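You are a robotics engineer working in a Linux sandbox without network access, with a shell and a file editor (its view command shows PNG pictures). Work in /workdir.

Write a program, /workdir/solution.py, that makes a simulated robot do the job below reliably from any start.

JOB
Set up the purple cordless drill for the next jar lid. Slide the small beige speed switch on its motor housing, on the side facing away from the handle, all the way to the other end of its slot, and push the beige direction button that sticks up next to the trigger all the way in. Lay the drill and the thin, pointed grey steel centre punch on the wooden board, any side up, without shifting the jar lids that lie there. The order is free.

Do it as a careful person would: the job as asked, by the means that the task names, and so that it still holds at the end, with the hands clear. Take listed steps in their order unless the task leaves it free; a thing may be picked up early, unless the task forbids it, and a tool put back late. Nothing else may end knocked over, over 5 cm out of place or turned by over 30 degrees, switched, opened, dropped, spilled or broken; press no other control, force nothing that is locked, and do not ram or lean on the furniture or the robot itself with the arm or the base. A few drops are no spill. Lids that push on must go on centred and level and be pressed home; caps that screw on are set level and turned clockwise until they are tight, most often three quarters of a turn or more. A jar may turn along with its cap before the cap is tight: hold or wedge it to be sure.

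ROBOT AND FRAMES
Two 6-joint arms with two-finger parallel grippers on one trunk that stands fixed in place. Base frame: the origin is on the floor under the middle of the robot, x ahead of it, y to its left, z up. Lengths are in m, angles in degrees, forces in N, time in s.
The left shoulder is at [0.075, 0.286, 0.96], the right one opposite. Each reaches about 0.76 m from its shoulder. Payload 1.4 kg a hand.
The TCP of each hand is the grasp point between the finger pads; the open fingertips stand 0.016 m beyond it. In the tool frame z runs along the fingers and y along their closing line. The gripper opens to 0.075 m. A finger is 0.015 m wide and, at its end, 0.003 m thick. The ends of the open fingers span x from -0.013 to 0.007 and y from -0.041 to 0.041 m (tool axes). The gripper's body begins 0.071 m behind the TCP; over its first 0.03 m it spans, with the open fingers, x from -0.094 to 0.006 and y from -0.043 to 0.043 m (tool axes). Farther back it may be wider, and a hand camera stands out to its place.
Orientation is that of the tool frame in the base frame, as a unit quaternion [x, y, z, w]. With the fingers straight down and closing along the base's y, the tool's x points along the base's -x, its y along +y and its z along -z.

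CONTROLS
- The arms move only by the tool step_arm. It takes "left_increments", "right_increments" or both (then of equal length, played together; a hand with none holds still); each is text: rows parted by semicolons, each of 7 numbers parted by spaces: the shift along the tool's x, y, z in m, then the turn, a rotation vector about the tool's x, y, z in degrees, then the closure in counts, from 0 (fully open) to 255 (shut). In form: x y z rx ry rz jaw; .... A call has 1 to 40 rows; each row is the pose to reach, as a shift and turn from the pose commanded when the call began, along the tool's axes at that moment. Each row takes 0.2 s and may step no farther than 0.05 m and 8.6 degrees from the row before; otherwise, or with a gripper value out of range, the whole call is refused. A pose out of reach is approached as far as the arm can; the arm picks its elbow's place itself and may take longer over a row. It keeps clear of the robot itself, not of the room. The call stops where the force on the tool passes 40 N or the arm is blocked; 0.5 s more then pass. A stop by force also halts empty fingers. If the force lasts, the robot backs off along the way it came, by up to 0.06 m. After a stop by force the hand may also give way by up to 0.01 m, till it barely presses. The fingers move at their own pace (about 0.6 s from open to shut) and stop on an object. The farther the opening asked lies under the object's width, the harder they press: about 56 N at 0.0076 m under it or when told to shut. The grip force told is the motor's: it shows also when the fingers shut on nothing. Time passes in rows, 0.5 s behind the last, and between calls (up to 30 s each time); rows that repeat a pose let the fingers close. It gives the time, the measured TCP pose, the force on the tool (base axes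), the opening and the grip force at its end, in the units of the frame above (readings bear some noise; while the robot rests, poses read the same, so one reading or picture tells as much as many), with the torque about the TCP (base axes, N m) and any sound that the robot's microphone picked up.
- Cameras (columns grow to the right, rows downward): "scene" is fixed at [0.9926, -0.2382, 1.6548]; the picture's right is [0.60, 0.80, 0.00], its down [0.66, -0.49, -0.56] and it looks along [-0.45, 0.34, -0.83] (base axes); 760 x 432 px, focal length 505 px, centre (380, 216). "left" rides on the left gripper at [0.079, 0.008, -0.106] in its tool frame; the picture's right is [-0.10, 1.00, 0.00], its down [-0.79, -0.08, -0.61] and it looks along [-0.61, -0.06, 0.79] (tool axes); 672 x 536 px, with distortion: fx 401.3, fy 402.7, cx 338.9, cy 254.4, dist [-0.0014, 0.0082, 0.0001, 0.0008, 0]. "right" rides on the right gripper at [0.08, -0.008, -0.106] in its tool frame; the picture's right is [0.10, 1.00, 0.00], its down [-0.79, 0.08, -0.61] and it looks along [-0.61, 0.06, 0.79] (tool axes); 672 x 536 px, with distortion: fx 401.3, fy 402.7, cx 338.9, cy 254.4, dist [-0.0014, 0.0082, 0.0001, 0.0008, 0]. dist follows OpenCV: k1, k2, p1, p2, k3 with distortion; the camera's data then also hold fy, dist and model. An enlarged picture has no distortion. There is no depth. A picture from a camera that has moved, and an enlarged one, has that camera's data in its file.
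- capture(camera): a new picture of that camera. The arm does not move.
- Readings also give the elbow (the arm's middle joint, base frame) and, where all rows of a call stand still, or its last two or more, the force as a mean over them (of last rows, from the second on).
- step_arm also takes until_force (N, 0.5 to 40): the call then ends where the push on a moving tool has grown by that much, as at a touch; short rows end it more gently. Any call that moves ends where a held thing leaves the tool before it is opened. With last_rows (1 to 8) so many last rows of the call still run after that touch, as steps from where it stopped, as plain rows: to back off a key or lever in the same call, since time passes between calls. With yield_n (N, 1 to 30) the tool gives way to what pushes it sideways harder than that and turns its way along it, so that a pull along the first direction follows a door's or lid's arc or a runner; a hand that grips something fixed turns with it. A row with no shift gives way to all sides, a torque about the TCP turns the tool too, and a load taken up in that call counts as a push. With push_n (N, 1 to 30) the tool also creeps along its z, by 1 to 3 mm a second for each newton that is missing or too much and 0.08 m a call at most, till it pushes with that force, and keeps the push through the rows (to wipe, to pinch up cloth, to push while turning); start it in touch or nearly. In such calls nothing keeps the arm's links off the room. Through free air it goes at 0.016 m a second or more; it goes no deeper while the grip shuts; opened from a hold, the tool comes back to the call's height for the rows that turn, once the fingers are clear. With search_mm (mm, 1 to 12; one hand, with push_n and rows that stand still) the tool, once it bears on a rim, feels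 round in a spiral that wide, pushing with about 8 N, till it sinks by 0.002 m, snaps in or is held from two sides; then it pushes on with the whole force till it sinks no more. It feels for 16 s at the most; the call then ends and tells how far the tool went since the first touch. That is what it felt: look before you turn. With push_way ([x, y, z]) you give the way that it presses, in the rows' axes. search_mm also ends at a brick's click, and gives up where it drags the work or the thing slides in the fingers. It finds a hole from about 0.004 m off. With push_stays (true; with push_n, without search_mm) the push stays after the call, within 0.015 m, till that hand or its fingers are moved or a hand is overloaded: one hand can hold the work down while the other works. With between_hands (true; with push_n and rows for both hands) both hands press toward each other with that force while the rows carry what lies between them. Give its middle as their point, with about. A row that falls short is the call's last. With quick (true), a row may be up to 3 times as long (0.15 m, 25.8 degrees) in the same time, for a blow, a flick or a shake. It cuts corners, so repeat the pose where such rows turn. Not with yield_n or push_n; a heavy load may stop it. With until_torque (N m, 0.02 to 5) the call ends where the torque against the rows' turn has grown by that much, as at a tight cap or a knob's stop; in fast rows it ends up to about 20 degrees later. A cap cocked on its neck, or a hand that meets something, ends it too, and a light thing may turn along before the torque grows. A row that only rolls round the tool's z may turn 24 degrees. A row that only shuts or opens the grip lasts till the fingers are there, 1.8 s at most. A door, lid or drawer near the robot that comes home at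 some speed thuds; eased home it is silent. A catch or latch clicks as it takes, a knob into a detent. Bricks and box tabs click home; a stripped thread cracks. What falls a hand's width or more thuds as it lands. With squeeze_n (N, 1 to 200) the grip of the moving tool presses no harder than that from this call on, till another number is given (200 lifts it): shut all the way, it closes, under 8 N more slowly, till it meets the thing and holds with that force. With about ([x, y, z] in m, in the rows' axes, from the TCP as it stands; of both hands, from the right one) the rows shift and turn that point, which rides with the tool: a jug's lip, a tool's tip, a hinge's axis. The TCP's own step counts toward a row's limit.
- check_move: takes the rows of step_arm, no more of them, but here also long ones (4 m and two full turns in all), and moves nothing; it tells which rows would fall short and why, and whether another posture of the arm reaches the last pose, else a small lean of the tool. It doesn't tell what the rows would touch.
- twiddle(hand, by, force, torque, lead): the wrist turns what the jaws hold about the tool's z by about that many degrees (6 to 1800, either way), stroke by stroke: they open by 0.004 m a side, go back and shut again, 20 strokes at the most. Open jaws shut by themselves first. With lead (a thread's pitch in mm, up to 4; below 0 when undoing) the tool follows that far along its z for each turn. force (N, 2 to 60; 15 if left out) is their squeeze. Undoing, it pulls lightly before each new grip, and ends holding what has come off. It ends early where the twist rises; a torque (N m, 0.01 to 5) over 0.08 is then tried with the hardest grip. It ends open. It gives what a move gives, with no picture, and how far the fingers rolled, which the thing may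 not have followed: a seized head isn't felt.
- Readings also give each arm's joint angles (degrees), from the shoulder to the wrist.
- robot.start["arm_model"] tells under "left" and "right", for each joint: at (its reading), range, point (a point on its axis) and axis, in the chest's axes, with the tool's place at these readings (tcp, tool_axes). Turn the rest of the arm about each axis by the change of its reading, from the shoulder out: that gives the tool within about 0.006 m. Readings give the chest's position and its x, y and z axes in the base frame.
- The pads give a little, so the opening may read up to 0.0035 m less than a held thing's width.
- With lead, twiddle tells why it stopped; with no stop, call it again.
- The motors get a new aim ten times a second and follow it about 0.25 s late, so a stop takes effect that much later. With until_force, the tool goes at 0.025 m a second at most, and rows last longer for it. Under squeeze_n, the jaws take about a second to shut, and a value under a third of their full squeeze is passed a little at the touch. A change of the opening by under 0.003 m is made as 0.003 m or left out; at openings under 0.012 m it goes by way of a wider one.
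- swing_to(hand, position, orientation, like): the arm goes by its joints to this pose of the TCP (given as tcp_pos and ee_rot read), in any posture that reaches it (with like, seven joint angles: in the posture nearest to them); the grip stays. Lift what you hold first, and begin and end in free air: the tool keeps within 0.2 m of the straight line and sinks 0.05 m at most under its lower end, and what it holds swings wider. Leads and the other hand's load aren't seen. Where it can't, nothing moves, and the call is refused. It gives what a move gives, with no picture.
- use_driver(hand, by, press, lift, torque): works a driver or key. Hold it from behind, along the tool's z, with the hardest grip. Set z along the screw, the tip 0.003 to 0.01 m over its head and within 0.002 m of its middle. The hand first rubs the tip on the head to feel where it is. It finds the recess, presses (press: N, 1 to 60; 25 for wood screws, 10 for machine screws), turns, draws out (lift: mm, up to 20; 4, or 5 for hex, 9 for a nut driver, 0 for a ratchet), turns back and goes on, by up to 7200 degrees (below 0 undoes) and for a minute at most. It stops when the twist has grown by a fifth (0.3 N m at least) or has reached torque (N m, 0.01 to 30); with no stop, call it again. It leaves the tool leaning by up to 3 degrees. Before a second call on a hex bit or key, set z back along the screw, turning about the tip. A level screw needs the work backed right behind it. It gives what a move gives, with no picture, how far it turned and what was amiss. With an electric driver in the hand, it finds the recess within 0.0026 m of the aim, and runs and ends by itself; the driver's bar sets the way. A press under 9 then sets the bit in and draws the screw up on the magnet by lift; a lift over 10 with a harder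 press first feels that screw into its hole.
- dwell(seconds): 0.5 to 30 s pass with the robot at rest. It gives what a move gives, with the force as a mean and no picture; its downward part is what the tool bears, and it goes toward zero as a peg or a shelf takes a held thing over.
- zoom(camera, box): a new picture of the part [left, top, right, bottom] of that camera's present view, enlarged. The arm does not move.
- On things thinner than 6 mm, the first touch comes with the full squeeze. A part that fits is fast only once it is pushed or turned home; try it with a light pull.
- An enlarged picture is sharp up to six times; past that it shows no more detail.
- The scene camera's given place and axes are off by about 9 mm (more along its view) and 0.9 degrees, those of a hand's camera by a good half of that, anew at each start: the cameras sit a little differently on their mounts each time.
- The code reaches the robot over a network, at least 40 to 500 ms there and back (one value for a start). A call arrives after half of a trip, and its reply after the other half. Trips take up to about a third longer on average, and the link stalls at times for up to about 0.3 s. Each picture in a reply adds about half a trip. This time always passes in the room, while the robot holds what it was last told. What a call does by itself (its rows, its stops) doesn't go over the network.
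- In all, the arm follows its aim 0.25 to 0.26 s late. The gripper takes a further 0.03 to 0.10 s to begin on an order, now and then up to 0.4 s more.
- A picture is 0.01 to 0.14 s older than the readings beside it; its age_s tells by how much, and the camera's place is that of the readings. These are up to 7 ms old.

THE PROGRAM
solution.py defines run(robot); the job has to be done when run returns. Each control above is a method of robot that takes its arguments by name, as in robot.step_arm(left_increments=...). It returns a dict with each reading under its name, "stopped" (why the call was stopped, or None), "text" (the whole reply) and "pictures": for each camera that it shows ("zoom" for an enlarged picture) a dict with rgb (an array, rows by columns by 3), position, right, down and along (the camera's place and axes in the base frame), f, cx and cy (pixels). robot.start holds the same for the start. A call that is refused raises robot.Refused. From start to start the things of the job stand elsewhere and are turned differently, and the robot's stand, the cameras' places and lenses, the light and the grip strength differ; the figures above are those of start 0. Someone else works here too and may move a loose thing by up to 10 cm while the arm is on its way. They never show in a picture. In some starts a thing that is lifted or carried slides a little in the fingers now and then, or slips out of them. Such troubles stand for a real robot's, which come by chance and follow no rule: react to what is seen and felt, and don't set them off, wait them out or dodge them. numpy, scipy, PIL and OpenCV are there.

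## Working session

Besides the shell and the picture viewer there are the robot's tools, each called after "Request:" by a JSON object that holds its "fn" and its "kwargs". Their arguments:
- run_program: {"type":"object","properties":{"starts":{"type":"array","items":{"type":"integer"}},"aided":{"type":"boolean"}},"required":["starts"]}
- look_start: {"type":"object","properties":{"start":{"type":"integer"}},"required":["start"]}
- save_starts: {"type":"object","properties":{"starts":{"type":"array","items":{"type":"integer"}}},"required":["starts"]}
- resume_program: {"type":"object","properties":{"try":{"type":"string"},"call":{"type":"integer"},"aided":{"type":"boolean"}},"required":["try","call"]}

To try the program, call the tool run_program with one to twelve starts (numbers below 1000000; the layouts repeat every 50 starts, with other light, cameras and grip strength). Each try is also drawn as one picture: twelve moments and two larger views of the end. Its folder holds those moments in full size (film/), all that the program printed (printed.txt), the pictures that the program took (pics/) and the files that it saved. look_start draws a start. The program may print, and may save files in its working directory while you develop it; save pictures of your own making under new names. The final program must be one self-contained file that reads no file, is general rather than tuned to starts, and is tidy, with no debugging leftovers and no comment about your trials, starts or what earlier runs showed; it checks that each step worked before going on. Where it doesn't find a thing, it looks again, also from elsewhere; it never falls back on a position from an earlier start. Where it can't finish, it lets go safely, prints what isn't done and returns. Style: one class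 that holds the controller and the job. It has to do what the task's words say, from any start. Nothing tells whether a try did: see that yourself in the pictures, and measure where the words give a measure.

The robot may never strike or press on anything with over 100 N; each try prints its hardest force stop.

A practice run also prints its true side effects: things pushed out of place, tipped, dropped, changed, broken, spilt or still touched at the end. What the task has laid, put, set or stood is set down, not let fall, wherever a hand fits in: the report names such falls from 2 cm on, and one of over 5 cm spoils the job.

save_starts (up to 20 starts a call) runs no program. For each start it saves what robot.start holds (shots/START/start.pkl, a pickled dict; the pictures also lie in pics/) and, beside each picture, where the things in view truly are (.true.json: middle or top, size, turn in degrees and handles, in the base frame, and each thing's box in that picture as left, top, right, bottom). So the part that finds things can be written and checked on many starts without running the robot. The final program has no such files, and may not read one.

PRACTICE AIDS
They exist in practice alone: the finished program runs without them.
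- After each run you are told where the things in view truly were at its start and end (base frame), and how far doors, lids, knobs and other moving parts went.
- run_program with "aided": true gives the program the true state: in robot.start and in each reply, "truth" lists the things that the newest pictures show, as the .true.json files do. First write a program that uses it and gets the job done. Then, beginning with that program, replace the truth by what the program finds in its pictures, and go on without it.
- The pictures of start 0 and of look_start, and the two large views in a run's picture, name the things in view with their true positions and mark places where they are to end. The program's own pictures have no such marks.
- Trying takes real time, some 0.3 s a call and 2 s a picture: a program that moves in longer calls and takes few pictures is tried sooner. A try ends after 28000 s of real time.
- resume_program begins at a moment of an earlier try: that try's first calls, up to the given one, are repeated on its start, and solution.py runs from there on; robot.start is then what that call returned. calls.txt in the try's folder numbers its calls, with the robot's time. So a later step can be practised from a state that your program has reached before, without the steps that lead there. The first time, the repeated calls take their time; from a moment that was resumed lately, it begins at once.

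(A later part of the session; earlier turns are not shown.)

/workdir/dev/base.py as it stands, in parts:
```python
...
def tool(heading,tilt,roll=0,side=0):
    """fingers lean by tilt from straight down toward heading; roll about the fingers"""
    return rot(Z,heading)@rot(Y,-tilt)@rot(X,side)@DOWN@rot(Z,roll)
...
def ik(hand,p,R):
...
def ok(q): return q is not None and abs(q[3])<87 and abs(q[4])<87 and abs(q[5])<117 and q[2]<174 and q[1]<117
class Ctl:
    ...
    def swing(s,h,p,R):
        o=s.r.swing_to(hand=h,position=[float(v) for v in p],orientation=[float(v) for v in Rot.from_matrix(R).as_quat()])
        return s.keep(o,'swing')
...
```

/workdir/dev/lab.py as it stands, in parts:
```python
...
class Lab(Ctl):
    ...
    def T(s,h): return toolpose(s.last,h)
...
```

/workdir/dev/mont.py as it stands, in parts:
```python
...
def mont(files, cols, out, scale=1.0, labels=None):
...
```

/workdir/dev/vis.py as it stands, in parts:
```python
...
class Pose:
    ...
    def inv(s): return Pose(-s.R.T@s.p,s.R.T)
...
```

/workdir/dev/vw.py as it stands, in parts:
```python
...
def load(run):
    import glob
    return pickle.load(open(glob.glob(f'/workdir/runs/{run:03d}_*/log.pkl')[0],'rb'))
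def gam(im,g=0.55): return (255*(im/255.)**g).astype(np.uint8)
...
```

```bash
cd /workdir/dev; cat base.py; cat vis.py
```

```text
import numpy as np, pickle, cv2
from scipy.spatial.transform import Rotation as Rot
np.set_printoptions(precision=4,suppress=True,linewidth=160)
def rot(axis,deg): return Rot.from_rotvec(np.asarray(axis,float)*np.radians(deg)).as_matrix()
X,Y,Z=np.eye(3)
DOWN=np.diag([-1.,1.,-1.])
def tool(heading,tilt,roll=0,side=0):
    """fingers lean by tilt from straight down toward heading; roll about the fingers"""
    return rot(Z,heading)@rot(Y,-tilt)@rot(X,side)@DOWN@rot(Z,roll)
BASE={'left':np.array([0.06,0.3,0.96]),'right':np.array([0.06,-0.3,0.96])}
def ik(hand,p,R):
    W=p-0.0439*R[:,0]-0.1663*R[:,2]-BASE[hand]
    h=np.arctan2(W[1],W[0]); r=np.hypot(W[0],W[1])-0.02
    L=rot(Z,-np.degrees(h))@R; z=L[:,2]
    yaw=np.degrees(np.arcsin(np.clip(z[1],-1,1))); pitch=np.arctan2(-z[2],z[0])
    a=r-0.074*np.cos(pitch); b=W[2]+0.074*np.sin(pitch)
    d=np.hypot(a,b); l1,l2=0.264,0.2522
    c=(d*d-l1*l1-l2*l2)/(2*l1*l2)
    if abs(c)>1: return None
    e=np.arccos(c); q2=np.degrees(np.arctan2(a,b)-np.arctan2(l2*np.sin(e),l1+l2*np.cos(e)))
    q3=np.degrees(e)+13.76; q4=np.degrees(pitch)-(q2+q3-90)
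    M=rot(Z,-yaw)@rot(Y,-np.degrees(pitch))@L
    roll=np.degrees(np.arctan2(M[1,0],-M[2,0]))
    return np.array([np.degrees(h),q2,q3,q4,yaw,roll,d])
def ok(q): return q is not None and abs(q[3])<87 and abs(q[4])<87 and abs(q[5])<117 and q[2]<174 and q[1]<117
class Ctl:
    def __init__(s,robot):
        s.r=robot; s.last=robot.start; s.jaw={'left':0,'right':0}; s.n=0; s.log=[]
    def pose(s,h):
        return np.array(s.last[h+'_tcp_pos']),Rot.from_quat(s.last[h+'_ee_rot']).as_matrix()
    def keep(s,o,tag):
        s.last=o if 'left_tcp_pos' in o else s.last
        s.log.append((tag,o)); return o
    def save(s,name='log.pkl'):
        pickle.dump([(t,dict(o)) for t,o in s.log],open(name,'wb'))
    def show(s,h,tag=''):
        o=s.last
        print(tag,'t',o['t'],h,o[h+'_tcp_pos'],'F',o[h+'_force'],'M',o[h+'_moment'],'w',o[h+'_width'],o[h+'_grip_force'],'q',o[h+'_joint angles'],o.get('stopped'),list(o.get('pictures',{})))
    def swing(s,h,p,R):
        o=s.r.swing_to(hand=h,position=[float(v) for v in p],orientation=[float(v) for v in Rot.from_matrix(R).as_quat()])
        return s.keep(o,'swing')
    def rows(s,h,dp,dr,jaw=None,step=0.03,astep=6,hold=0,**kw):
        if jaw is not None: s.jaw[h]=jaw
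        n=int(max(1,np.ceil(np.linalg.norm(dp)/step),np.ceil(np.linalg.norm(dr)/astep)))
        fr=[(i+1)/n for i in range(n)]+[1]*hold
        txt=';'.join(' '.join(f'{v:.5f}' for v in np.r_[np.array(dp)*f,np.array(dr)*f])+f' {int(s.jaw[h])}' for f in fr)
        return s.keep(s.r.step_arm(**{h+'_increments':txt},**kw),'step')
    def goto(s,h,p,R=None,**kw):
        p0,R0=s.pose(h)
        dr=np.zeros(3) if R is None else np.degrees(Rot.from_matrix(R0.T@R).as_rotvec())
        return s.rows(h,R0.T@(np.array(p)-p0),dr,**kw)
    def cap(s,cam,tag='cap'): return s.keep(s.r.capture(camera=cam),tag)
    def zoom(s,cam,box,tag='zoom'): return s.keep(s.r.zoom(camera=cam,box=[int(round(b)) for b in box]),tag)
def proj(pic,P):
    d=np.asarray(P)-pic['position']; z=d@pic['along']
    return np.stack([pic['cx']+pic['f']*(d@pic['right'])/z,pic['cy']+pic.get('fy',pic['f'])*(d@pic['down'])/z],-1)
def truthof(o):
    return {t['name']:t for t in o.get('truth',[])}
import numpy as np, cv2
from scipy.spatial import ConvexHull
from scipy.spatial.transform import Rotation as Rot
X,Y,Z=np.eye(3)
def rot(axis,deg): return Rot.from_rotvec(np.asarray(axis,float)*np.radians(deg)).as_matrix()
def unit(v): return v/np.maximum(np.linalg.norm(v,axis=-1,keepdims=True),1e-12)
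class Pose:
    def __init__(s,p=(0,0,0),R=np.eye(3)): s.p=np.array(p,float); s.R=np.array(R,float)
    def __call__(s,pts): return np.asarray(pts)@s.R.T+s.p
    def __matmul__(s,o): return Pose(s(o.p),s.R@o.R)
    def inv(s): return Pose(-s.R.T@s.p,s.R.T)
    @property
    def yaw(s): return float(np.degrees(np.arctan2(s.R[1,0],s.R[0,0])))
def flat(x,y,z,yaw): return Pose((x,y,z),rot(Z,yaw))
# colour classes: log brightness, purple, warmth
TINT=dict(table=(0,0,0),purple=(-1.0,0.6,-0.3),black=(-1.5,0,0),grey=(-0.45,0,0.1),beige=(-0.2,-0.2,0.6),wood=(-0.8,-0.1,1.0),steel=(-1.0,0,0))
class Solid:
    def __init__(s,pts,tint,name='',floor=-1):
        s.floor=floor
        h=ConvexHull(np.asarray(pts,float)/1000); s.tint=np.array(TINT[tint],float); s.name=name; s.kind=tint
        s.pts=h.points[h.vertices]; s.faces=h.equations
        s.planes=np.unique(np.round(h.equations,6),axis=0)
        f,k=np.nonzero(h.neighbors>np.arange(len(h.neighbors))[:,None])
        s.pair=np.c_[f,h.neighbors[f,k]]
        s.ends=h.points[np.c_[h.simplices[f,(k+1)%3],h.simplices[f,(k+2)%3]]]
    def outline(s,eye,step):
        front=s.faces[:,:3]@eye+s.faces[:,3]>0
        sel=front[s.pair[:,0]]!=front[s.pair[:,1]]
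        a,b=s.ends[sel,0],s.ends[sel,1]
        L=np.linalg.norm(b-a,axis=1); cum=np.cumsum(L)
        at=np.arange(step/2,cum[-1],step); i=np.searchsorted(cum,at)
        P=b[i]+(a[i]-b[i])*((cum[i]-at)/L[i])[:,None]
        N=unit(np.cross(b[i]-a[i],P-eye))
        N*=np.sign(np.einsum('ij,ij->i',N,P-s.pts.mean(0)))[:,None]
        m=P[:,2]>s.floor
        return P[m],N[m]
    def hit(s,eye,P):
        num=-(s.planes[:,:3]@eye+s.planes[:,3]); den=(P-eye)@s.planes[:,:3].T
        t=num/np.where(np.abs(den)<1e-12,1e-12,den)
        tin=np.where(den<0,t,-np.inf).max(1); tout=np.where(den>=0,t,np.inf).min(1)
        return np.where(tin<tout,tin,np.inf)
    def dist(s,P): return (P@s.planes[:,:3].T+s.planes[:,3]).max(-1)
def lathe(prof,y=0,z=0,n=24):
    a=np.arange(n)*2*np.pi/n
    return [(x,y+r*np.cos(t),z+r*np.sin(t)) for x,r in prof for t in a]
def block(x,y,z,r=0):
    out=[]
    dirs=[unit(np.array(d,float)) for d in [(1,0,0),(0,1,0),(0,0,1),(1,1,0),(1,0,1),(0,1,1),(1,1,1)]] if r else [np.zeros(3)]
    for i in (0,1):
        for j in (0,1):
            for k in (0,1):
                sg=np.array([i,j,k])*2-1
                out+=[np.array([x[i],y[j],z[k]])-sg*r+sg*r*d for d in dirs]
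    return out
def oval(secs,n=20):
    a=np.arange(n)*2*np.pi/n
    return [((x0+x1)/2+(x1-x0)/2*np.cos(t),y,h*np.sin(t)) for y,x0,x1,h in secs for t in a]
class View:
    def __init__(s,pic,shift=np.zeros(3)):
        s.rgb=pic['rgb']; s.eye=np.array(pic['position'],float)+shift
        s.A=Rot.from_matrix(np.array([pic['right'],pic['down'],pic['along']],float)).as_matrix()
        s.f=np.array([pic['f'],pic.get('fy',pic['f'])]); s.c=np.array([pic['cx'],pic['cy']])-0.5
        s.dist=pic.get('dist'); s.h,s.w=s.rgb.shape[:2]
        s.blocked=np.zeros((s.h,s.w),np.uint8); s._feat={}
    def project(s,P):
        q=(np.asarray(P)-s.eye)@s.A.T; u=q[...,:2]/np.maximum(q[...,2:],1e-3)
        if s.dist is not None:
            k1,k2,p1,p2,k3=s.dist; x,y=u[...,0],u[...,1]; r=np.minimum(x*x+y*y,2)
            g=1+r*(k1+r*(k2+r*k3))
            u=np.stack([x*g+2*p1*x*y+p2*(r+2*x*x),y*g+2*p2*x*y+p1*(r+2*y*y)],-1)
        return u*s.f+s.c
    def ray(s,uv):
        u=(np.asarray(uv,float)-s.c)/s.f
        return np.concatenate([u,np.ones_like(u[...,:1])],-1)@s.A
    def ground(s,uv,z):
        d=s.ray(uv); return s.eye+d*((z-s.eye[2])/d[...,2:])
    def soft(s,blur):
        blur=round(blur*2)/2
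        if blur not in s._feat:
            im=s.rgb.astype(np.float32)+14
            s._feat[blur]=cv2.GaussianBlur(im,(0,0),blur) if blur else im
        return s._feat[blur]
    def feat(s,blur): return (np.log(s.soft(blur))@MIX.T).astype(np.float32)
    def free(s,uv):
        i=np.round(uv).astype(int); ins=(i[...,0]>=0)&(i[...,0]<s.w)&(i[...,1]>=0)&(i[...,1]<s.h)
        return ins&(s.blocked[np.clip(i[...,1],0,s.h-1),np.clip(i[...,0],0,s.w-1)]==0)
def sample(img,uv):
    uv=uv.astype(np.float32)
    return cv2.remap(img,uv[...,0],uv[...,1],cv2.INTER_LINEAR,borderMode=cv2.BORDER_REPLICATE)
GAIN=np.array([1.0,1.5,1.2])
MIX=np.array([[1/3,1/3,1/3],[1,-2,1],[1,0,-1]],np.float32)
def contour(parts,eye,step,back):
    Ps,Ns,own=[],[],[]
    for k,s in enumerate(parts):
        P,N=s.outline(eye,step); Ps.append(P);Ns.append(N);own+=[k]*len(P)
    P,N,own=np.vstack(Ps),np.vstack(Ns),np.array(own)
    tin=np.array([s.hit(eye,P-0.0005*N) for s in parts]); tout=np.array([s.hit(eye,P+0.0005*N) for s in parts])
    reach=np.linalg.norm(P-eye,axis=1)
    keep=(tin.argmin(0)==own)&np.isfinite(tin.min(0))&((tout.min(0)-1)*reach>-0.004)
    tints=np.array([s.tint for s in parts])
    outer=np.where(np.isfinite(tout.min(0))[:,None],tints[tout.argmin(0)],back)
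    diff=(outer-tints[own])*GAIN
    keep&=np.linalg.norm(diff,axis=1)>0.2
    return P[keep],N[keep],unit(diff[keep]),own[keep]
def edges(view,P,N,E,span):
    """offset (m along N) and strength of the best edge near each point"""
    uv=view.project(P); d=(view.project(P+1e-3*N)-uv)*1e3
    scale=np.median(np.linalg.norm(d,axis=1))
    pitch=max(span/14,0.5/scale); n=max(int(span/pitch),4)
    s=np.arange(-n-1,n+2)*pitch
    Q=uv[:,None]+d[:,None]*s[None,:,None]
    prof=sample(view.soft(max(0.5,0.8*pitch*scale)),Q)
    level=cv2.GaussianBlur(prof,(25,1),5,borderType=cv2.BORDER_REPLICATE)*0.5+0.5*prof.mean(1,keepdims=True)
    g=np.einsum('ijk,ik->ij',(prof[:,2:]-prof[:,:-2])/level[:,1:-1],(E*GAIN)@MIX); s=s[1:-1]
    k=np.clip((g*np.exp(-0.5*(s/(n*pitch))**2*1.5)).argmax(1),1,len(s)-2); i=np.arange(len(P))
    a,b,c=g[i,k-1],g[i,k],g[i,k+1]
    peak=(b>=a)&(b>=c)&(b>0)
    off=s[k]+pitch*np.where(peak,0.5*(a-c)/np.minimum(a-2*b+c,-1e-9),0)
    seen=view.free(Q[:,0])&view.free(Q[:,-1])
    return off,np.where(peak&seen,b,0),seen
def fit(view,parts,pose,spans=(8,8,5,5,3,3,2,1.5,1,1),back='table',step=0.002,stiff=(0.05,0.05,0.02,0.06,0.06,0.5),info=None):
    p0=pose; prior=np.diag(1/np.array(stiff)**2)
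    for span in spans:
        span=span/1000
        P,N,E,own=contour(parts,pose.inv()(view.eye),step,TINT[back])
        P,N=pose(P),N@pose.R.T
        if len(P)<10: return pose,0,0
        off,st,seen=edges(view,P,N,E,span)
        w0=np.clip(st/0.15,0,1)
        J=np.c_[N,np.cross(P-pose.p,N)]
        x0=np.r_[pose.p-p0.p,Rot.from_matrix(pose.R@p0.R.T).as_rotvec()]
        x=np.zeros(6); px=np.linalg.norm(pose.p-view.eye)/view.f[0]
        for c in (1.0,0.6,0.4,0.3):
            sig=max(span*c,0.8*px)
            w=w0*np.exp(-0.5*((off-J@x)/sig)**2)/(3*sig)**2
            x=np.linalg.solve(J.T@(J*w[:,None])+prior,J.T@(w*off)-prior@x0)
        pose=Pose(pose.p+x[:3],Rot.from_rotvec(x[3:]).as_matrix()@pose.R)
    res=off-J@x
    good=(np.abs(res)<max(0.0005,px))&(st>0.05)
    if info is not None: info.update(P=P,N=N,off=off,st=st,seen=seen,good=good,own=own,res=res,H=J.T@(J*w[:,None])+prior)
    return pose,good.sum()/max(seen.sum(),1),seen.mean()
def search(view,parts,guesses,radius,grain,back='table',step=0.008):
    """best shift on the level for each guess, by the contrast across the outline"""
    n=int(radius/grain); g=np.arange(-n,n+1)*grain
    shifts=np.stack(np.meshgrid(g,g,[0.]),-1).reshape(-1,3); out=[]
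    for pose in guesses:
        P,N,E,own=contour(parts,pose.inv()(view.eye),step,TINT[back])
        P,N=pose(P),N@pose.R.T
        F=view.feat(max(0.5,0.5*grain*view.f[0]/np.linalg.norm(pose.p-view.eye)))
        uv=view.project(P[None]+shifts[:,None]); d=view.project(P+0.8*grain*N)-view.project(P)
        c=np.einsum('ijk,jk->ij',sample(F,uv+d)-sample(F,uv-d),E*GAIN)
        seen=view.free(uv)
        sc=(np.clip(c,-0.3,0.5)*seen).sum(1)/np.maximum(seen.sum(1),0.7*len(P))
        k=sc.argmax(); out.append((sc[k],Pose(pose.p+shifts[k],pose.R)))
    return sorted(out,key=lambda t:-t[0])
```

```bash
cd /workdir/dev; cat model.py; cat par.json; cat lab.py; cat e10.py; cat mk.sh; cat vw.py mont.py tab.py
```

```text
from vis import *
PAR=dict(ya=60.5,xr=-68.5,rr=12,xr1=-65,rr1=20,xr2=-56,rr2=26,xc=-45,rc=28.5,xm=-10,rm=28.7,xm2=33,rm2=27.5,xf=50,rf=25,xg=66,rg=24,xg2=73,rg2=19.5,
 rk=17.5,xk=102,xk2=107,rk2=15.5,xn=119,rn=8,xb=212,rb=4,
 px0=-48,px1=45,pw=12.5,pz=33,pr=3,pz0=22,uz0=14,
 hy0=17,hy1=-20,hy2=-62,ha0=-20,ha1=-31,ha2=-40,hb0=17,hb1=14,hb2=10,hz=16,
 fx0=-44,fx1=9,fy=-66,fz=22,bx0=-48.5,bx1=35.5,by1=-90,by0=-120,bz=33,br=4,by00=-126,
 tx0=21,tx1=33,ty0=-1,ty1=23,tz=8,ux=6.4,uy=29,uw=6,uh=4,uz=26,sx=14.1,sw=8.5,sy=93,sz=7,ry=97,rw=2,rz=7)
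def drill(d,slide=0,push=0):
    g=type('P',(),d); ya=g.ya
    return [Solid(lathe([(g.xr,g.rr),(g.xr1,g.rr1),(g.xr2,g.rr2),(g.xc,g.rc)],ya),'black','cap'),
      Solid(lathe([(g.xc,g.rc),(g.xm,g.rm),(g.xm2,g.rm2),(g.xf,g.rf)],ya),'purple','motor'),
      Solid(lathe([(g.xf,g.rf),(g.xg,g.rg),(g.xg2,g.rg2)],ya),'grey','collar'),
      Solid(lathe([(g.xg2,g.rk),(g.xk,g.rk),(g.xk2,g.rk2)],ya,n=16),'black','chuck'),
      Solid(lathe([(g.xk2,g.rk2),(g.xn,g.rn)],ya,n=16),'steel','nose'),
      Solid(lathe([(g.xn,g.rb),(g.xb,g.rb)],ya,n=8),'black','bit'),
      Solid(block((g.px0,g.px1),(ya-g.pw,ya+g.pw),(g.pz0,g.pz),g.pr),'black','pad'),
      Solid(block((g.px0,g.px1),(ya-g.pw,ya+g.pw),(-g.pz,-g.pz0),g.pr),'black','pad2'),
      Solid(oval([(g.hy0,g.ha0,g.hb0,g.hz),(g.hy1,g.ha1,g.hb1,g.hz+1),(g.hy2,g.ha2,g.hb2,g.hz)]),'purple','handle'),
      Solid(oval([(g.hy0,g.ha0,g.hb0,g.hz),(40,-22,24,g.hz+1)]),'purple','neck'),
      Solid(block((g.fx0,g.fx1),(g.by1,g.fy),(-g.fz,g.fz),2),'purple','foot'),
      Solid(block((g.bx0,g.bx1),(g.by0-3,g.by1),(-g.bz,g.bz),g.br),'black','battery'),
      Solid(block((g.bx0-.5,g.bx1+.5),(g.by00,g.by0),(-g.bz-.3,g.bz+.3),2),'grey','sole'),
      Solid(block((g.tx0,g.tx1),(g.ty0,g.ty1),(-g.tz,g.tz),1.5),'beige','trigger'),
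      Solid(block((g.ux-g.uw,g.ux+g.uw),(g.uy-g.uh,g.uy+g.uh),(g.uz0,g.uz-push),1.5),'beige','button'),
      Solid(block((g.sx-slide-g.sw,g.sx-slide+g.sw),(86.5,g.sy),(-g.sz,g.sz),1),'beige','plate'),
      Solid(block((g.sx-slide-g.rw,g.sx-slide+g.rw),(88,g.ry),(-g.rz,g.rz),1),'beige','rib')]
def finger(side,half):
    pts=[(6,0,16),(-6,0,16),(6,2,16),(-6,2,16),(6,7.2,-12),(-31,7.2,-12),(-31,0,-12),(6,25,-55),(-70,25,-55),(6,26,-69),(-94,26,-69),(-94,0,-69),(6,0,-69),(-92,26,-55),(-92,0,-55)]
    return np.array([(x,side*(y+half*1000),z) for x,y,z in pts])/1000
def mask_hand(view,tool,width,grow=0.025):
    rail=np.array(block((-94,12),(-48,48),(-85,-67)))/1000
    for pts in (finger(1,width/2),finger(-1,width/2),rail):
        cv2.fillConvexPoly(view.blocked,cv2.convexHull(np.clip(view.project(tool(pts)),-2e4,2e4).astype(np.int32)),1)
    k=int(grow*view.f[0]); view.blocked=(cv2.distanceTransform(1-view.blocked,cv2.DIST_L2,3)<k).astype(np.uint8)
def overlay(view,info,scale=1):
    im=(255*(view.rgb/255.)**0.7).astype(np.uint8)
    im[view.blocked>0]//=2
    im=cv2.resize(im,None,fx=scale,fy=scale,interpolation=cv2.INTER_CUBIC)
    uv=(view.project(info['P'])+0.5)*scale-0.5
    for u,g,s in zip(uv,info['good'],info['seen']):
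        if s: cv2.circle(im,(int(round(u[0])),int(round(u[1]))),1,(0,255,0) if g else (255,0,0),-1)
    return im
def toolpose(o,h): return Pose(o[h+'_tcp_pos'],Rot.from_quat(o[h+'_ee_rot']).as_matrix())
{"ya": 60.5, "xr": -67.09335467818218, "rr": 19.443811626229092, "xr1": -62.45842373317724, "rr1": 25.051391858535595, "xr2": -57.248878651750594, "rr2": 26.878629120069352, "xc": -49.542007464322346, "rc": 28.364852937424708, "xm": -10.201147588688581, "rm": 28.163973706946248, "xm2": 33.64017562235811, "rm2": 27.686125719381298, "xf": 46.73469565477341, "rf": 24.911490063291346, "xg": 64.68472260983046, "rg": 24.170123903989776, "xg2": 69.72612071690793, "rg2": 20.878759287248332, "rk": 17.21765374127522, "xk": 96.06766672120283, "xk2": 100.17261533647525, "rk2": 15.96783399636982, "xn": 114.21844535470129, "rn": 11.464997164048148, "xb": 209.4631922584242, "rb": 3.570758161034628, "px0": -46.83289636349249, "px1": 41.26055609670873, "pw": 11.967170285470571, "pz": 32.71749719484938, "pr": 3, "pz0": 23.10876565186585, "uz0": 14.228074011373105, "hy0": 14.256700232363755, "hy1": -20.40646989289889, "hy2": -62.28618412080872, "ha0": -20.89270715763695, "ha1": -30.131012234127102, "ha2": -43.75489144151483, "hb0": 13.609849567057129, "hb1": 13.225094222494766, "hb2": 5.562220801734716, "hz": 20.059425179411658, "fx0": -45.124372041008606, "fx1": 9.404291499698633, "fy": -65.66222149947455, "fz": 19.92652167933321, "bx0": -47.68586062946207, "bx1": 35.78100894435248, "by1": -91.291987741579, "by0": -121.50056272836227, "bz": 32.73273430430666, "br": 4, "by00": -124.55058061138826, "tx0": 19.484551599906837, "tx1": 31.88779921413374, "ty0": -1.5021849193391719, "ty1": 22.088611282158183, "tz": 6.885842682909283, "ux": 6.38976847910841, "uy": 28.862755635984627, "uw": 5.2657046408880905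, "uh": 3.5580575673182855, "uz": 25.651037707743154, "sx": 14.196824763818777, "sw": 7.988504155673663, "sy": 92.09677380297818, "sz": 6.445014371115399, "ry": 95.07736953760396, "rw": 1.3713704000770603, "rz": 8.494879773303104}def tips():
    pts=[(4.6,0,15.7),(-6.1,0,16),(5.5,0.8,16),(5.5,2.7,15.5),(-6.1,2.7,16),(6,0,-12),(6,7.15,-12),(-28.4,0,-12),(-28.4,7.15,-12)]
    return [Solid([(x,s*(y+37.5),z) for x,y,z in pts],'black',floor=-0.009) for s in (-1,1)]
def search2(v,M,T):
    P,N,E,own=contour(M,T.inv()(v.eye),0.002,TINT['table']); P,N=T(P),N@T.R.T
    g=np.arange(-13,14)*0.001; S=np.stack(np.meshgrid(g,g,np.arange(-10,11)*0.002),-1).reshape(-1,3)@v.A
    F=v.feat(1.5)[...,0]; uv=v.project(P[None]+S[:,None]); d=v.project(P+0.001*N)-v.project(P)
    sc=np.clip(sample(F,uv+d)-sample(F,uv-d),-0.3,0.6).mean(1)
    return Pose(T.p+S[sc.argmax()],T.R)
def err(a,b):
    e=a.inv()@b; return np.round(e.p*1000,1),np.round(np.degrees(Rot.from_matrix(e.R).as_rotvec()),1)
class Lab(Ctl):
    def __init__(s,robot):
        super().__init__(robot); s.mount={'left':np.zeros(3),'right':np.zeros(3)}; s.M=drill(PAR); s.k=0; s.log.append(('start',robot.start))
    def T(s,h): return toolpose(s.last,h)
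    def view(s,h,pic,mask=True):
        T=s.T(h); v=View(pic,-T.R@s.mount[h])
        if mask: mask_hand(v,T,s.last[h+'_width'],0.015)
        return v
    def calib(s,h):
        s.mount[h]=np.zeros(3); v=s.view(h,s.cap(h)['pictures'][h],False); T=s.T(h); M=tips(); info={}
        p,q,_=fit(v,M,search2(v,M,T),spans=(2,1.5,1,0.7,0.7),step=0.0007,stiff=(0.01,0.01,0.01,1e-5,1e-5,1e-5),info=info)
        s.mount[h]=(T.inv()@p).p; print('mount',h,s.mount[h]*1000,q,np.median(info['st']))
    def look(s,h,D,wide=False,pic=None):
        v=s.view(h,pic or s.cap(h)['pictures'][h]); info={}
        if wide: D=search(v,s.M,[Pose(D.p+[0,0,dz],rot(Z,a)@D.R) for a in (-6,0,6) for dz in (-0.01,0,0.01)],0.03,0.004)[0][1]
        p,q,se=fit(v,s.M,D,spans=(6,5,4,3,2,1.5,1,1),info=info)
        cv2.imwrite(f'ov{s.k:02d}.png',overlay(v,info)[...,::-1]); s.k+=1
        print('look',s.k-1,h,p.p,round(p.yaw,1),'change',*err(D,p),'q',round(q,2),round(se,2),'tool in drill',(p.inv()@s.T(h)).p*1000); return p
    def servo(s,h,G,n=3,tol=0.0008,**kw):
        for i in range(n):
            s.goto(h,G.p,G.R,**kw); e=s.T(h).p-G.p; print('  servo',np.round(e*1000,1),err(G,s.T(h))[1],s.last[h+'_force'],s.last['stopped'],'REACH' if 'out of reach' in s.last['text'] else '')
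            if np.linalg.norm(e)<tol: break
    def shift(s,h,d,**kw):
        return s.rows(h,s.T(h).R.T@np.asarray(d,float),np.zeros(3),**kw)
    def tr(s):
        T=truthof(s.cap('scene','scene'))
        print('TRUTH',[(k[6:],T[k].get('now',T[k].get('yaw')),T[k]['centre'],T[k].get('tilt'),T[k].get('foot_top_z')) for k in ('cordless drill','drill speed switch','drill direction switch','drill trigger') if k in T])
def at(tip,R,point=(0,0,0.016)): return Pose(np.array(tip)-R@np.array(point),R)
def edge_pose(x,tilt,gap,along=0.012):
    """tool pose in the drill frame with the sloped finger edge `gap` off the housing"""
    R=tool(-90,tilt); n=R@unit(np.array([-28,0,22.3])); e=unit(np.array([-22.3,0,-28]))
    return at(np.array([x,0.0605,0])-n*(0.0283+gap),R,np.array([-0.0061,0,0.016])+along*e)
def brief(o): return [(k[6:12],v.get('now',v.get('yaw')),v['centre']) for k,v in truthof(o).items() if k in ('cordless drill','drill speed switch','drill direction switch','drill trigger')]
def run(robot):
    c=Lab(robot); T=truthof(robot.start)
    c.swing('left',(0.15,0.55,1.03),tool(50,0)); c.swing('right',(0.15,-0.55,1.03),tool(-50,0))
    o=c.cap('scene','scene'); pic=o['pictures']['scene']; T.update(truthof(o))
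    for n in ('centre punch','chalk marker'):
        if n in T:
            uv=proj(pic,np.array(T[n]['centre'])); w=0.11*pic['f']/np.linalg.norm(np.array(T[n]['centre'])-pic['position'])
            b=[max(uv[0]-w,0),max(uv[1]-w*.7,0),min(uv[0]+w,760),min(uv[1]+w*.7,432)]
            if b[2]>b[0]+20 and b[3]>b[1]+20: c.zoom('scene',b,'zoom '+n)
    P=T['centre punch']; best=[]
    for h in ('left','right'):
        for hd in (P['yaw'],P['yaw']+180):
            for t in (0,15,30):
                G=Pose(P['centre'],tool(hd,t))@Pose((0,0,-0.11)); q=ik(h,G.p,G.R)
                if ok(q) and G(np.array([0.085,0,-0.115]))[0]>0.1: best.append((abs(q[5])/60+q[6]*10+t/30,h,G))
    _,h,G=min(best,key=lambda b:b[0])
    c.swing(h,G.p+[0,0,0.05],G.R); c.servo(h,G,n=1); c.cap(h,'punch'); c.servo(h,G@Pose((0,0,0.055)),n=1); c.cap(h,'punch')
    c.save()
#!/bin/bash
cd /workdir/dev
(cat base.py vis.py; grep -v '^from vis' model.py; echo "PAR=$(python3 -c "import json;print({k:round(v,2) for k,v in json.load(open('par.json')).items()})")"; cat lab.py $1) > ../solution.py
from base import *
from mont import mont
def load(run):
    import glob
    return pickle.load(open(glob.glob(f'/workdir/runs/{run:03d}_*/log.pkl')[0],'rb'))
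def gam(im,g=0.55): return (255*(im/255.)**g).astype(np.uint8)
def rectify(pic,o,yaw,z,xr,yr,res,grid=0.01):
    xs=np.arange(xr[0],xr[1],res); ys=np.arange(yr[1],yr[0],-res)
    gx,gy=np.meshgrid(xs,ys); P=np.stack([gx,gy,np.zeros_like(gx)+z],-1)@rot(Z,yaw).T+o
    uv=proj(pic,P).astype(np.float32)
    im=cv2.remap(gam(pic['rgb'],0.7),uv[...,0]-0.5,uv[...,1]-0.5,cv2.INTER_CUBIC)
    if grid:
        ov=im.copy()
        for x in np.arange(np.ceil(xr[0]/grid),xr[1]/grid):
            c=int(round((x*grid-xr[0])/res)); cv2.line(ov,(c,0),(c,9999),(255,0,0) if x%5==0 else (0,200,0),1)
            if x%2==0: cv2.putText(im,str(int(x*grid*1000)),(c+2,12),0,0.4,(255,255,0));cv2.putText(ov,str(int(x*grid*1000)),(c+2,12),0,0.4,(255,255,0))
        for y in np.arange(np.ceil(yr[0]/grid),yr[1]/grid):
            c=int(round((yr[1]-y*grid)/res)); cv2.line(ov,(0,c),(9999,c),(255,0,0) if y%5==0 else (0,200,0),1)
            if y%2==0: cv2.putText(im,str(int(y*grid*1000)),(2,c-2),0,0.4,(255,0,0));cv2.putText(ov,str(int(y*grid*1000)),(2,c-2),0,0.4,(255,0,0))
        im=cv2.addWeighted(im,0.7,ov,0.3,0)
    return im
import sys, numpy as np
from PIL import Image, ImageDraw
def mont(files, cols, out, scale=1.0, labels=None):
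    ims=[Image.open(f).convert('RGB') if isinstance(f,str) else Image.fromarray(f) for f in files]
    ims=[i.resize((int(i.width*scale),int(i.height*scale)),Image.LANCZOS) for i in ims]
    w=max(i.width for i in ims); h=max(i.height for i in ims)
    rows=(len(ims)+cols-1)//cols
    M=Image.new('RGB',(w*cols,h*rows))
    d=ImageDraw.Draw(M)
    for k,i in enumerate(ims):
        M.paste(i,((k%cols)*w,(k//cols)*h))
        if labels: d.text(((k%cols)*w+3,(k//cols)*h+3),str(labels[k]),fill=(255,255,0))
    M.save(out)
import json, pickle, numpy as np, glob
def truth(i):
    T={}
    for c in ['scene','left','right']:
        for t in json.load(open(f'/workdir/shots/{i}/pics/000_{c}.true.json'))['things']:
            T.setdefault(t['name'],t)
    return T
if __name__=='__main__':
    names=set()
    for i in range(35):
        T=truth(i); names|=set(T)
        s=pickle.load(open(f'/workdir/shots/{i}/start.pkl','rb'))
        e={'centre':None,'yaw':None,'size':None,'tilt':None,'now':None,'shut_open':None}
        d=T.get('cordless drill',e); p=T.get('centre punch',e); b=T.get('pine backing board',e)
        print(i,'drill',d['centre'],d['yaw'],d['tilt'],d['size'],'| punch',p['centre'],p['yaw'],'| board',b['centre'],b['yaw'],b['size'],'| sw',T.get('drill speed switch',e)['now'],T.get('drill direction switch',e)['now'])
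    print(names)
    for i in range(35):
        s=pickle.load(open(f'/workdir/shots/{i}/start.pkl','rb'))
        print(i,s['left_tcp_pos'],s['left_ee_rot'],s['right_tcp_pos'],s['right_ee_rot'],s['pictures']['scene']['position'],s['pictures']['scene']['f'],s['pictures']['right']['f'],s['chest position'])
```

```bash
cd /workdir/dev; cat > t7.py <<'E'
from vw import *
import glob
ims=[];labs=[]
for s in (1,2,4,7,13,19):
    L=pickle.load(open(f'/workdir/runs/015_start{s}/log.pkl','rb'))
    z=[o['pictures']['zoom'] for t,o in L if t=='zoom centre punch']
    p=[list(o['pictures'].values())[0] for t,o in L if t=='punch']
    for k in z[:1]+p: ims.append(cv2.resize(gam(k['rgb'],0.8),(448,357))); labs.append(s)
    if not z: print(s,'no zoom')
mont(ims,3,'/workdir/view/punch1.png',0.9,labs)
for s in (1,19,33):
    L=pickle.load(open(f'/workdir/runs/015_start{s}/log.pkl','rb'))
    for t,o in L:
        if t=='step' and 'reach' in o['text']: print(s,o['text'][:420].replace('\n',' | '))
E
python3 t7.py
```

```text
1 t: 9.4 | left_tcp_pos: [0.1839, 0.0547, 0.8815] | left_ee_rot: [0.418, 0.898, -0.058, 0.122] | left_force: [-1.3, 1.2, 1.8] | left_moment: [0.03, 0.05, -0.03] | left_width: 0.075 | left_grip_force: 0.0 | left_joint angles: [63.2, 0.4, 0.0, 126.5, 38.0, 93.4, 12.8] | left_elbow: [0.0698, 0.2809, 1.2238] | left hand out of reach, approached as far as the arm can: row 2 (row 2: the arm would meet the robot's body; short by 0.008 m and 0.
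1 t: 11.1 | left_tcp_pos: [0.1836, 0.0545, 0.8807] | left_ee_rot: [0.419, 0.898, -0.057, 0.121] | left_force: [0.9, 0.1, 2.5] | left_moment: [0.01, 0.03, 0.0] | left_width: 0.075 | left_grip_force: 0.0 | left_joint angles: [63.3, 0.5, 0.0, 126.6, 38.0, 93.4, 12.8] | left_elbow: [0.07, 0.28, 1.2241] | left hand out of reach, approached as far as the arm can: row 1 (row 1: the arm would meet the robot's body; short by 0.022 m and 0.0 degr
19 t: 8.7 | left_tcp_pos: [0.1503, 0.5526, 1.0283] | left_ee_rot: [-0.423, 0.906, 0.002, -0.005] | left_force: [2.7, 3.0, 2.1] | left_moment: [0.04, 0.07, 0.05] | left_width: 0.075 | left_grip_force: 0.0 | left_joint angles: [-67.2, 9.5, 0.0, 83.3, 87.5, 90.5, -17.2] | left_elbow: [0.0849, 0.3579, 1.2202] | right_tcp_pos: [0.2028, -0.0845, 0.881] | right_ee_rot: [0.712, -0.689, -0.096, -0.095] | right_force: [-1.7, -0.6, 1.6] | right_moment: [
19 t: 10.0 | left_tcp_pos: [0.1503, 0.5526, 1.0283] | left_ee_rot: [-0.423, 0.906, 0.002, -0.005] | left_force: [1.4, 3.8, 1.7] | left_moment: [0.04, 0.02, 0.02] | left_width: 0.075 | left_grip_force: 0.0 | left_joint angles: [-67.2, 9.5, 0.0, 83.3, 87.5, 90.5, -17.2] | left_elbow: [0.0849, 0.3579, 1.2202] | right_tcp_pos: [0.2028, -0.0845, 0.881] | right_ee_rot: [0.712, -0.689, -0.096, -0.095] | right_force: [-0.8, -0.6, 2.2] | right_moment: 
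33 t: 12.6 | left_tcp_pos: [0.1498, 0.5503, 1.0256] | left_ee_rot: [-0.423, 0.906, -0.002, -0.008] | left_force: [-0.1, -0.2, -1.7] | left_moment: [0.09, 0.02, 0.05] | left_width: 0.0752 | left_grip_force: 0.1 | left_joint angles: [-67.2, 9.3, 0.0, 84.3, 87.2, 90.4, -17.1] | left_elbow: [0.0839, 0.3579, 1.221] | right_tcp_pos: [0.2415, 0.0238, 0.8134] | right_ee_rot: [-0.401, 0.88, 0.102, 0.234] | right_force: [-4.3, -5.2, 0.6] | right_moment:
```

View /workdir/view/punch1.png

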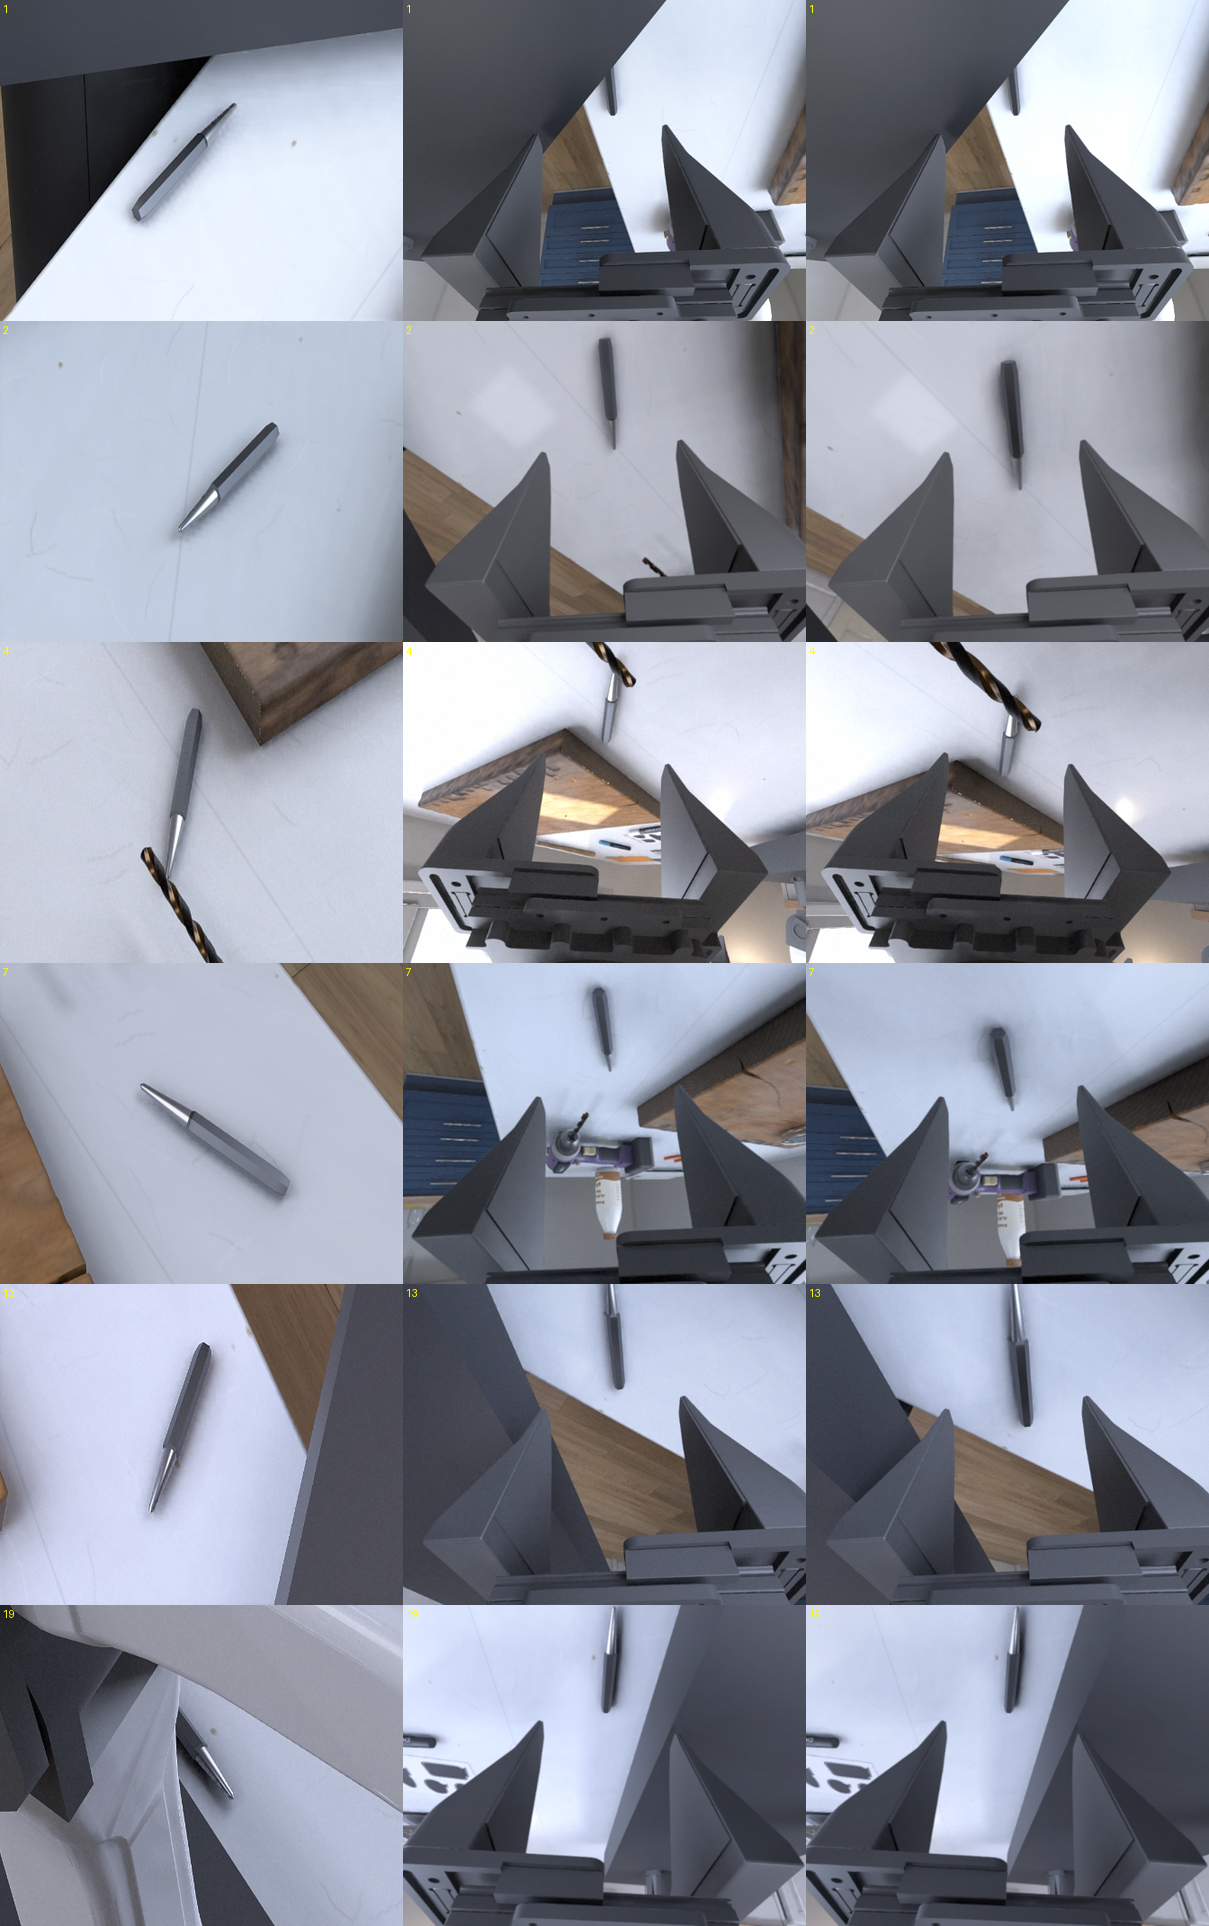

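```bash
cd /workdir/dev; cat > e11.py <<'E'
def txt(T0,poses,jaw):
    out=[]
    for P in poses:
        e=T0.inv()@P; out.append(' '.join(f'{v:.5f}' for v in np.r_[e.p,np.degrees(Rot.from_matrix(e.R).as_rotvec())])+f' {jaw}')
    return ';'.join(out)
def run(robot):
    c=Lab(robot); rng=np.random.default_rng(0); out=[]
    c.swing('right',(0.15,-0.6,1.03),tool(-50,0)); c.swing('left',(0.42,0.2,0.98),tool(0,0))
    while len(out)<150:
        R=tool(rng.uniform(-180,180),rng.uniform(-35,50),0,rng.uniform(-25,25)); y=rng.uniform(-0.1,0.35); z=rng.choice([0.765,0.765,0.8,0.85,0.9,0.95])
        path=[Pose((x,y,z),R) for x in np.linspace(0.4,0.1,39)]
        if not all(ok(ik('left',P.p,P.R)) for P in path[:28]): continue
        jaw=int(rng.choice([0,255]))
        try: o=robot.check_move(left_increments=txt(c.T('left'),[Pose((0.42,y,z),R)]+path,jaw))
        except robot.Refused as e: print('refused',e); continue
        out.append(('plat',[(P.p,P.R) for P in path],jaw,o['text']))
        if len(out)<3: print(o['text'],list(o))
    c.swing('right',(0.42,-0.25,0.98),tool(0,0))
    while len(out)<400:
        RL=tool(rng.uniform(-150,60),rng.uniform(0,50),0,rng.uniform(-15,15)); RR=tool(rng.uniform(-60,150),rng.uniform(0,50),0,rng.uniform(-15,15))
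        L=Pose((rng.uniform(.35,.55),rng.uniform(-.1,.2),0.8),RL); a=rng.uniform(-2.6,-0.5); d=np.array([np.cos(a),np.sin(a),0])
        path=[Pose(L.p+s*d,RR) for s in np.linspace(0.36,0.018,39)]
        if not ok(ik('left',L.p,L.R)) or not all(ok(ik('right',P.p,P.R)) for P in path[:32]): continue
        try: o=robot.check_move(left_increments=txt(c.T('left'),[L]*40,120),right_increments=txt(c.T('right'),[path[0]]+path,255))
        except robot.Refused as e: print('refused',e); continue
        out.append(('arm',[(P.p,P.R) for P in path],(L.p,L.R),o['text']))
        if len(out)<153: print(o['text'])
    pickle.dump(out,open('probe.pkl','wb'))
E
./mk.sh e11.py
```

```text
(no output)
```

Request:
{"fn": "run_program", "kwargs": {"starts": [0], "aided": true}}

```text
start 0: the program crashed; ended at 0 s after 1 calls; force stops 0; side effects: none; picture: runs/016_start0/film.png
truly, at the start (base frame, m): drill speed switch middle [0.598, -0.214, 0.793], slid to 0.0 (shut 0.0, open 0.009); drill direction switch middle [0.647, -0.176, 0.797], slid to 0.004 (shut -0.004, open 0.004); cordless drill middle [0.672, -0.16, 0.793], turned 135.0 degrees; backing board top [0.687, 0.273, 0.793], turned 162.0 degrees; centre punch middle [0.333, -0.017, 0.765], turned 155.0 degrees; pine backing board middle [0.639, 0.288, 0.776], turned 162.0 degrees; screw band middle [0.471, 0.276, 0.801], turned -123.0 degrees; drill chuck middle [0.56, -0.134, 0.793], turned to -0.0 degrees (shut 0.0, open 360.0); pilot-holed jar lid middle [0.471, 0.276, 0.796], turned -123.0 degrees; chalk marker middle [0.354, 0.398, 0.768], turned -41.0 degrees; drill trigger middle [0.648, -0.151, 0.793], slid to -0.0 (shut 0.0, open 0.007); tall chalkboard sticker middle [0.269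, 0.425, 0.761], turned -49.0 degrees
truly, at the end (base frame, m): drill speed switch middle [0.598, -0.214, 0.793], slid to 0.0 (shut 0.0, open 0.009); drill direction switch middle [0.647, -0.176, 0.797], slid to 0.004 (shut -0.004, open 0.004); cordless drill middle [0.672, -0.16, 0.793], turned 135.0 degrees; backing board top [0.687, 0.273, 0.793], turned 162.0 degrees; centre punch middle [0.333, -0.017, 0.765], turned 155.0 degrees; pine backing board middle [0.639, 0.288, 0.776], turned 162.0 degrees; screw band middle [0.471, 0.276, 0.801], turned -123.0 degrees; drill chuck middle [0.56, -0.134, 0.793], turned to -0.0 degrees (shut 0.0, open 360.0); pilot-holed jar lid middle [0.471, 0.276, 0.796], turned -123.0 degrees; chalk marker middle [0.354, 0.398, 0.768], turned -41.0 degrees; drill trigger middle [0.648, -0.151, 0.793], slid to -0.0 (shut 0.0, open 0.007); tall chalkboard sticker middle [0.269, 0.425, 0.761], turned -49.0 degrees
truly, parts that move: drill speed switch slides from 0 (shut) to 9 (open) mm: 0 at the start, 0 to 0 on the way, 0 at the end; drill direction switch slides from -4 (shut) to 4 (open) mm: 4 at the start, 4 to 4 on the way, 4 at the end; drill chuck turns from 0 (shut) to 360 (open) degrees: -0 at the start, -0 to -0 on the way, -0 at the end; drill trigger slides from 0 (shut) to 7 (open) mm: -0 at the start, -0 to -0 on the way, -0 at the end
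Traceback (most recent call last):
  File "solution.py", line 308, in run
    c.swing('right',(0.15,-0.6,1.03),tool(-50,0)); c.swing('left',(0.42,0.2,0.98),tool(0,0))
    ~~~~~~~^^^^^^^^^^^^^^^^^^^^^^^^^^^^^^^^^^^^^^
  File "solution.py", line 40, in swing
    o=s.r.swing_to(hand=h,position=[float(v) for v in p],orientation=[float(v) for v in Rot.from_matrix(R).as_quat()])
Refused: it found no way there; nothing moved
```

```bash
cd /workdir/dev; sed -i 's/(0.15,-0.6,1.03),tool(-50,0))/(0.28,-0.4,1.03),tool(-20,0)); c.swing("right",(0.15,-0.55,1.03),tool(-50,0))/' e11.py; ./mk.sh e11.py
```

```text
(no output)
```

Request:
{"fn": "run_program", "kwargs": {"starts": [0], "aided": true}}

```text
start 0: the program ran to its end; ended at 97 s after 404 calls; force stops 0; side effects: none; picture: runs/017_start0/film.png
truly, at the start (base frame, m): drill speed switch middle [0.598, -0.214, 0.793], slid to 0.0 (shut 0.0, open 0.009); drill direction switch middle [0.647, -0.176, 0.797], slid to 0.004 (shut -0.004, open 0.004); cordless drill middle [0.672, -0.16, 0.793], turned 135.0 degrees; backing board top [0.687, 0.273, 0.793], turned 162.0 degrees; centre punch middle [0.333, -0.017, 0.765], turned 155.0 degrees; pine backing board middle [0.639, 0.288, 0.776], turned 162.0 degrees; screw band middle [0.471, 0.276, 0.801], turned -123.0 degrees; drill chuck middle [0.56, -0.134, 0.793], turned to -0.0 degrees (shut 0.0, open 360.0); pilot-holed jar lid middle [0.471, 0.276, 0.796], turned -123.0 degrees; chalk marker middle [0.354, 0.398, 0.768], turned -41.0 degrees; drill trigger middle [0.648, -0.151, 0.793], slid to -0.0 (shut 0.0, open 0.007); tall chalkboard sticker middle [0.269, 0.425, 0.761], turned -49.0 degrees
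truly, at the end (base frame, m): drill speed switch middle [0.598, -0.214, 0.793], slid to 0.0 (shut 0.0, open 0.009); drill direction switch middle [0.647, -0.176, 0.797], slid to 0.004 (shut -0.004, open 0.004); cordless drill middle [0.672, -0.16, 0.793], turned 135.0 degrees; backing board top [0.687, 0.273, 0.793], turned 162.0 degrees; centre punch middle [0.333, -0.017, 0.765], turned 155.0 degrees; pine backing board middle [0.639, 0.288, 0.776], turned 162.0 degrees; screw band middle [0.471, 0.276, 0.801], turned -123.0 degrees; pilot-holed jar lid middle [0.471, 0.276, 0.796], turned -123.0 degrees; drill chuck middle [0.56, -0.134, 0.793], turned to -0.0 degrees (shut 0.0, open 360.0); screw band middle [0.589, 0.346, 0.801], turned -137.0 degrees; drilled jar lid middle [0.589, 0.346, 0.796], turned -137.0 degrees; chalk marker middle [0.354, 0.398, 0.768], turned -41.0 degrees; drill trigger middle [0.648, -0.151, 0.793], slid to -0.0 (shut 0.0, open 0.007); marker cap middle [0.387, 0.437, 0.768], turned -41.0 degrees; tall chalkboard sticker middle [0.269, 0.425, 0.761], turned -49.0 degrees; oval chalkboard sticker middle [0.362, 0.506, 0.761], turned -49.0 degrees
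truly, parts that move: drill speed switch slides from 0 (shut) to 9 (open) mm: 0 at the start, 0 to 0 on the way, 0 at the end; drill direction switch slides from -4 (shut) to 4 (open) mm: 4 at the start, 4 to 4 on the way, 4 at the end; drill chuck turns from 0 (shut) to 360 (open) degrees: -0 at the start, -0 to -0 on the way, -0 at the end; drill trigger slides from 0 (shut) to 7 (open) mm: -0 at the start, -0 to -0 on the way, -0 at the end
left hand would fall short: row 27, 28, 29, 30, 31, 32, 33, 34, 35, 36, 37, 38, 39, 40 (row 27: the arm would meet the robot's body; short by 0.007 m and 0.0 degrees; no clear posture reaches the last pose from here) ['stopped', 'text', 'left hand would fall short', 'truth', 'pictures']
left hand would fall short: row 27, 28, 29, 30, 31, 32, 33, 34, 35, 36, 37, 38, 39, 40 (row 27: the arm would meet the robot's body; short by 0.006 m and 0.0 degrees; no clear posture reaches the last pose from here) ['stopped', 'text', 'left hand would fall short', 'truth', 'pictures']
right hand would fall short: row 1, 2, 3, 4, 5, 6, 7, 8, 19, 20, 21, 22, 23, 24, 25, 26, 27, 28, 29, 30, 31, 32, 33, 34, 35, 36, 37, 38, 39, 40 (row 1: the arm would meet the robot's body; short by 0.041 m and 17.0 degrees; another posture of the arm reaches the last pose)
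right hand would fall short: row 1, 2, 3, 4, 5, 6, 7, 8, 9, 10, 11, 12, 13, 14, 15, 16, 29, 30, 31, 32, 33, 34, 35, 36, 37, 38, 39, 40 (row 1: the arm would meet the robot's body; short by 0.062 m and 7.0 degrees; another posture of the arm reaches the last pose)
```

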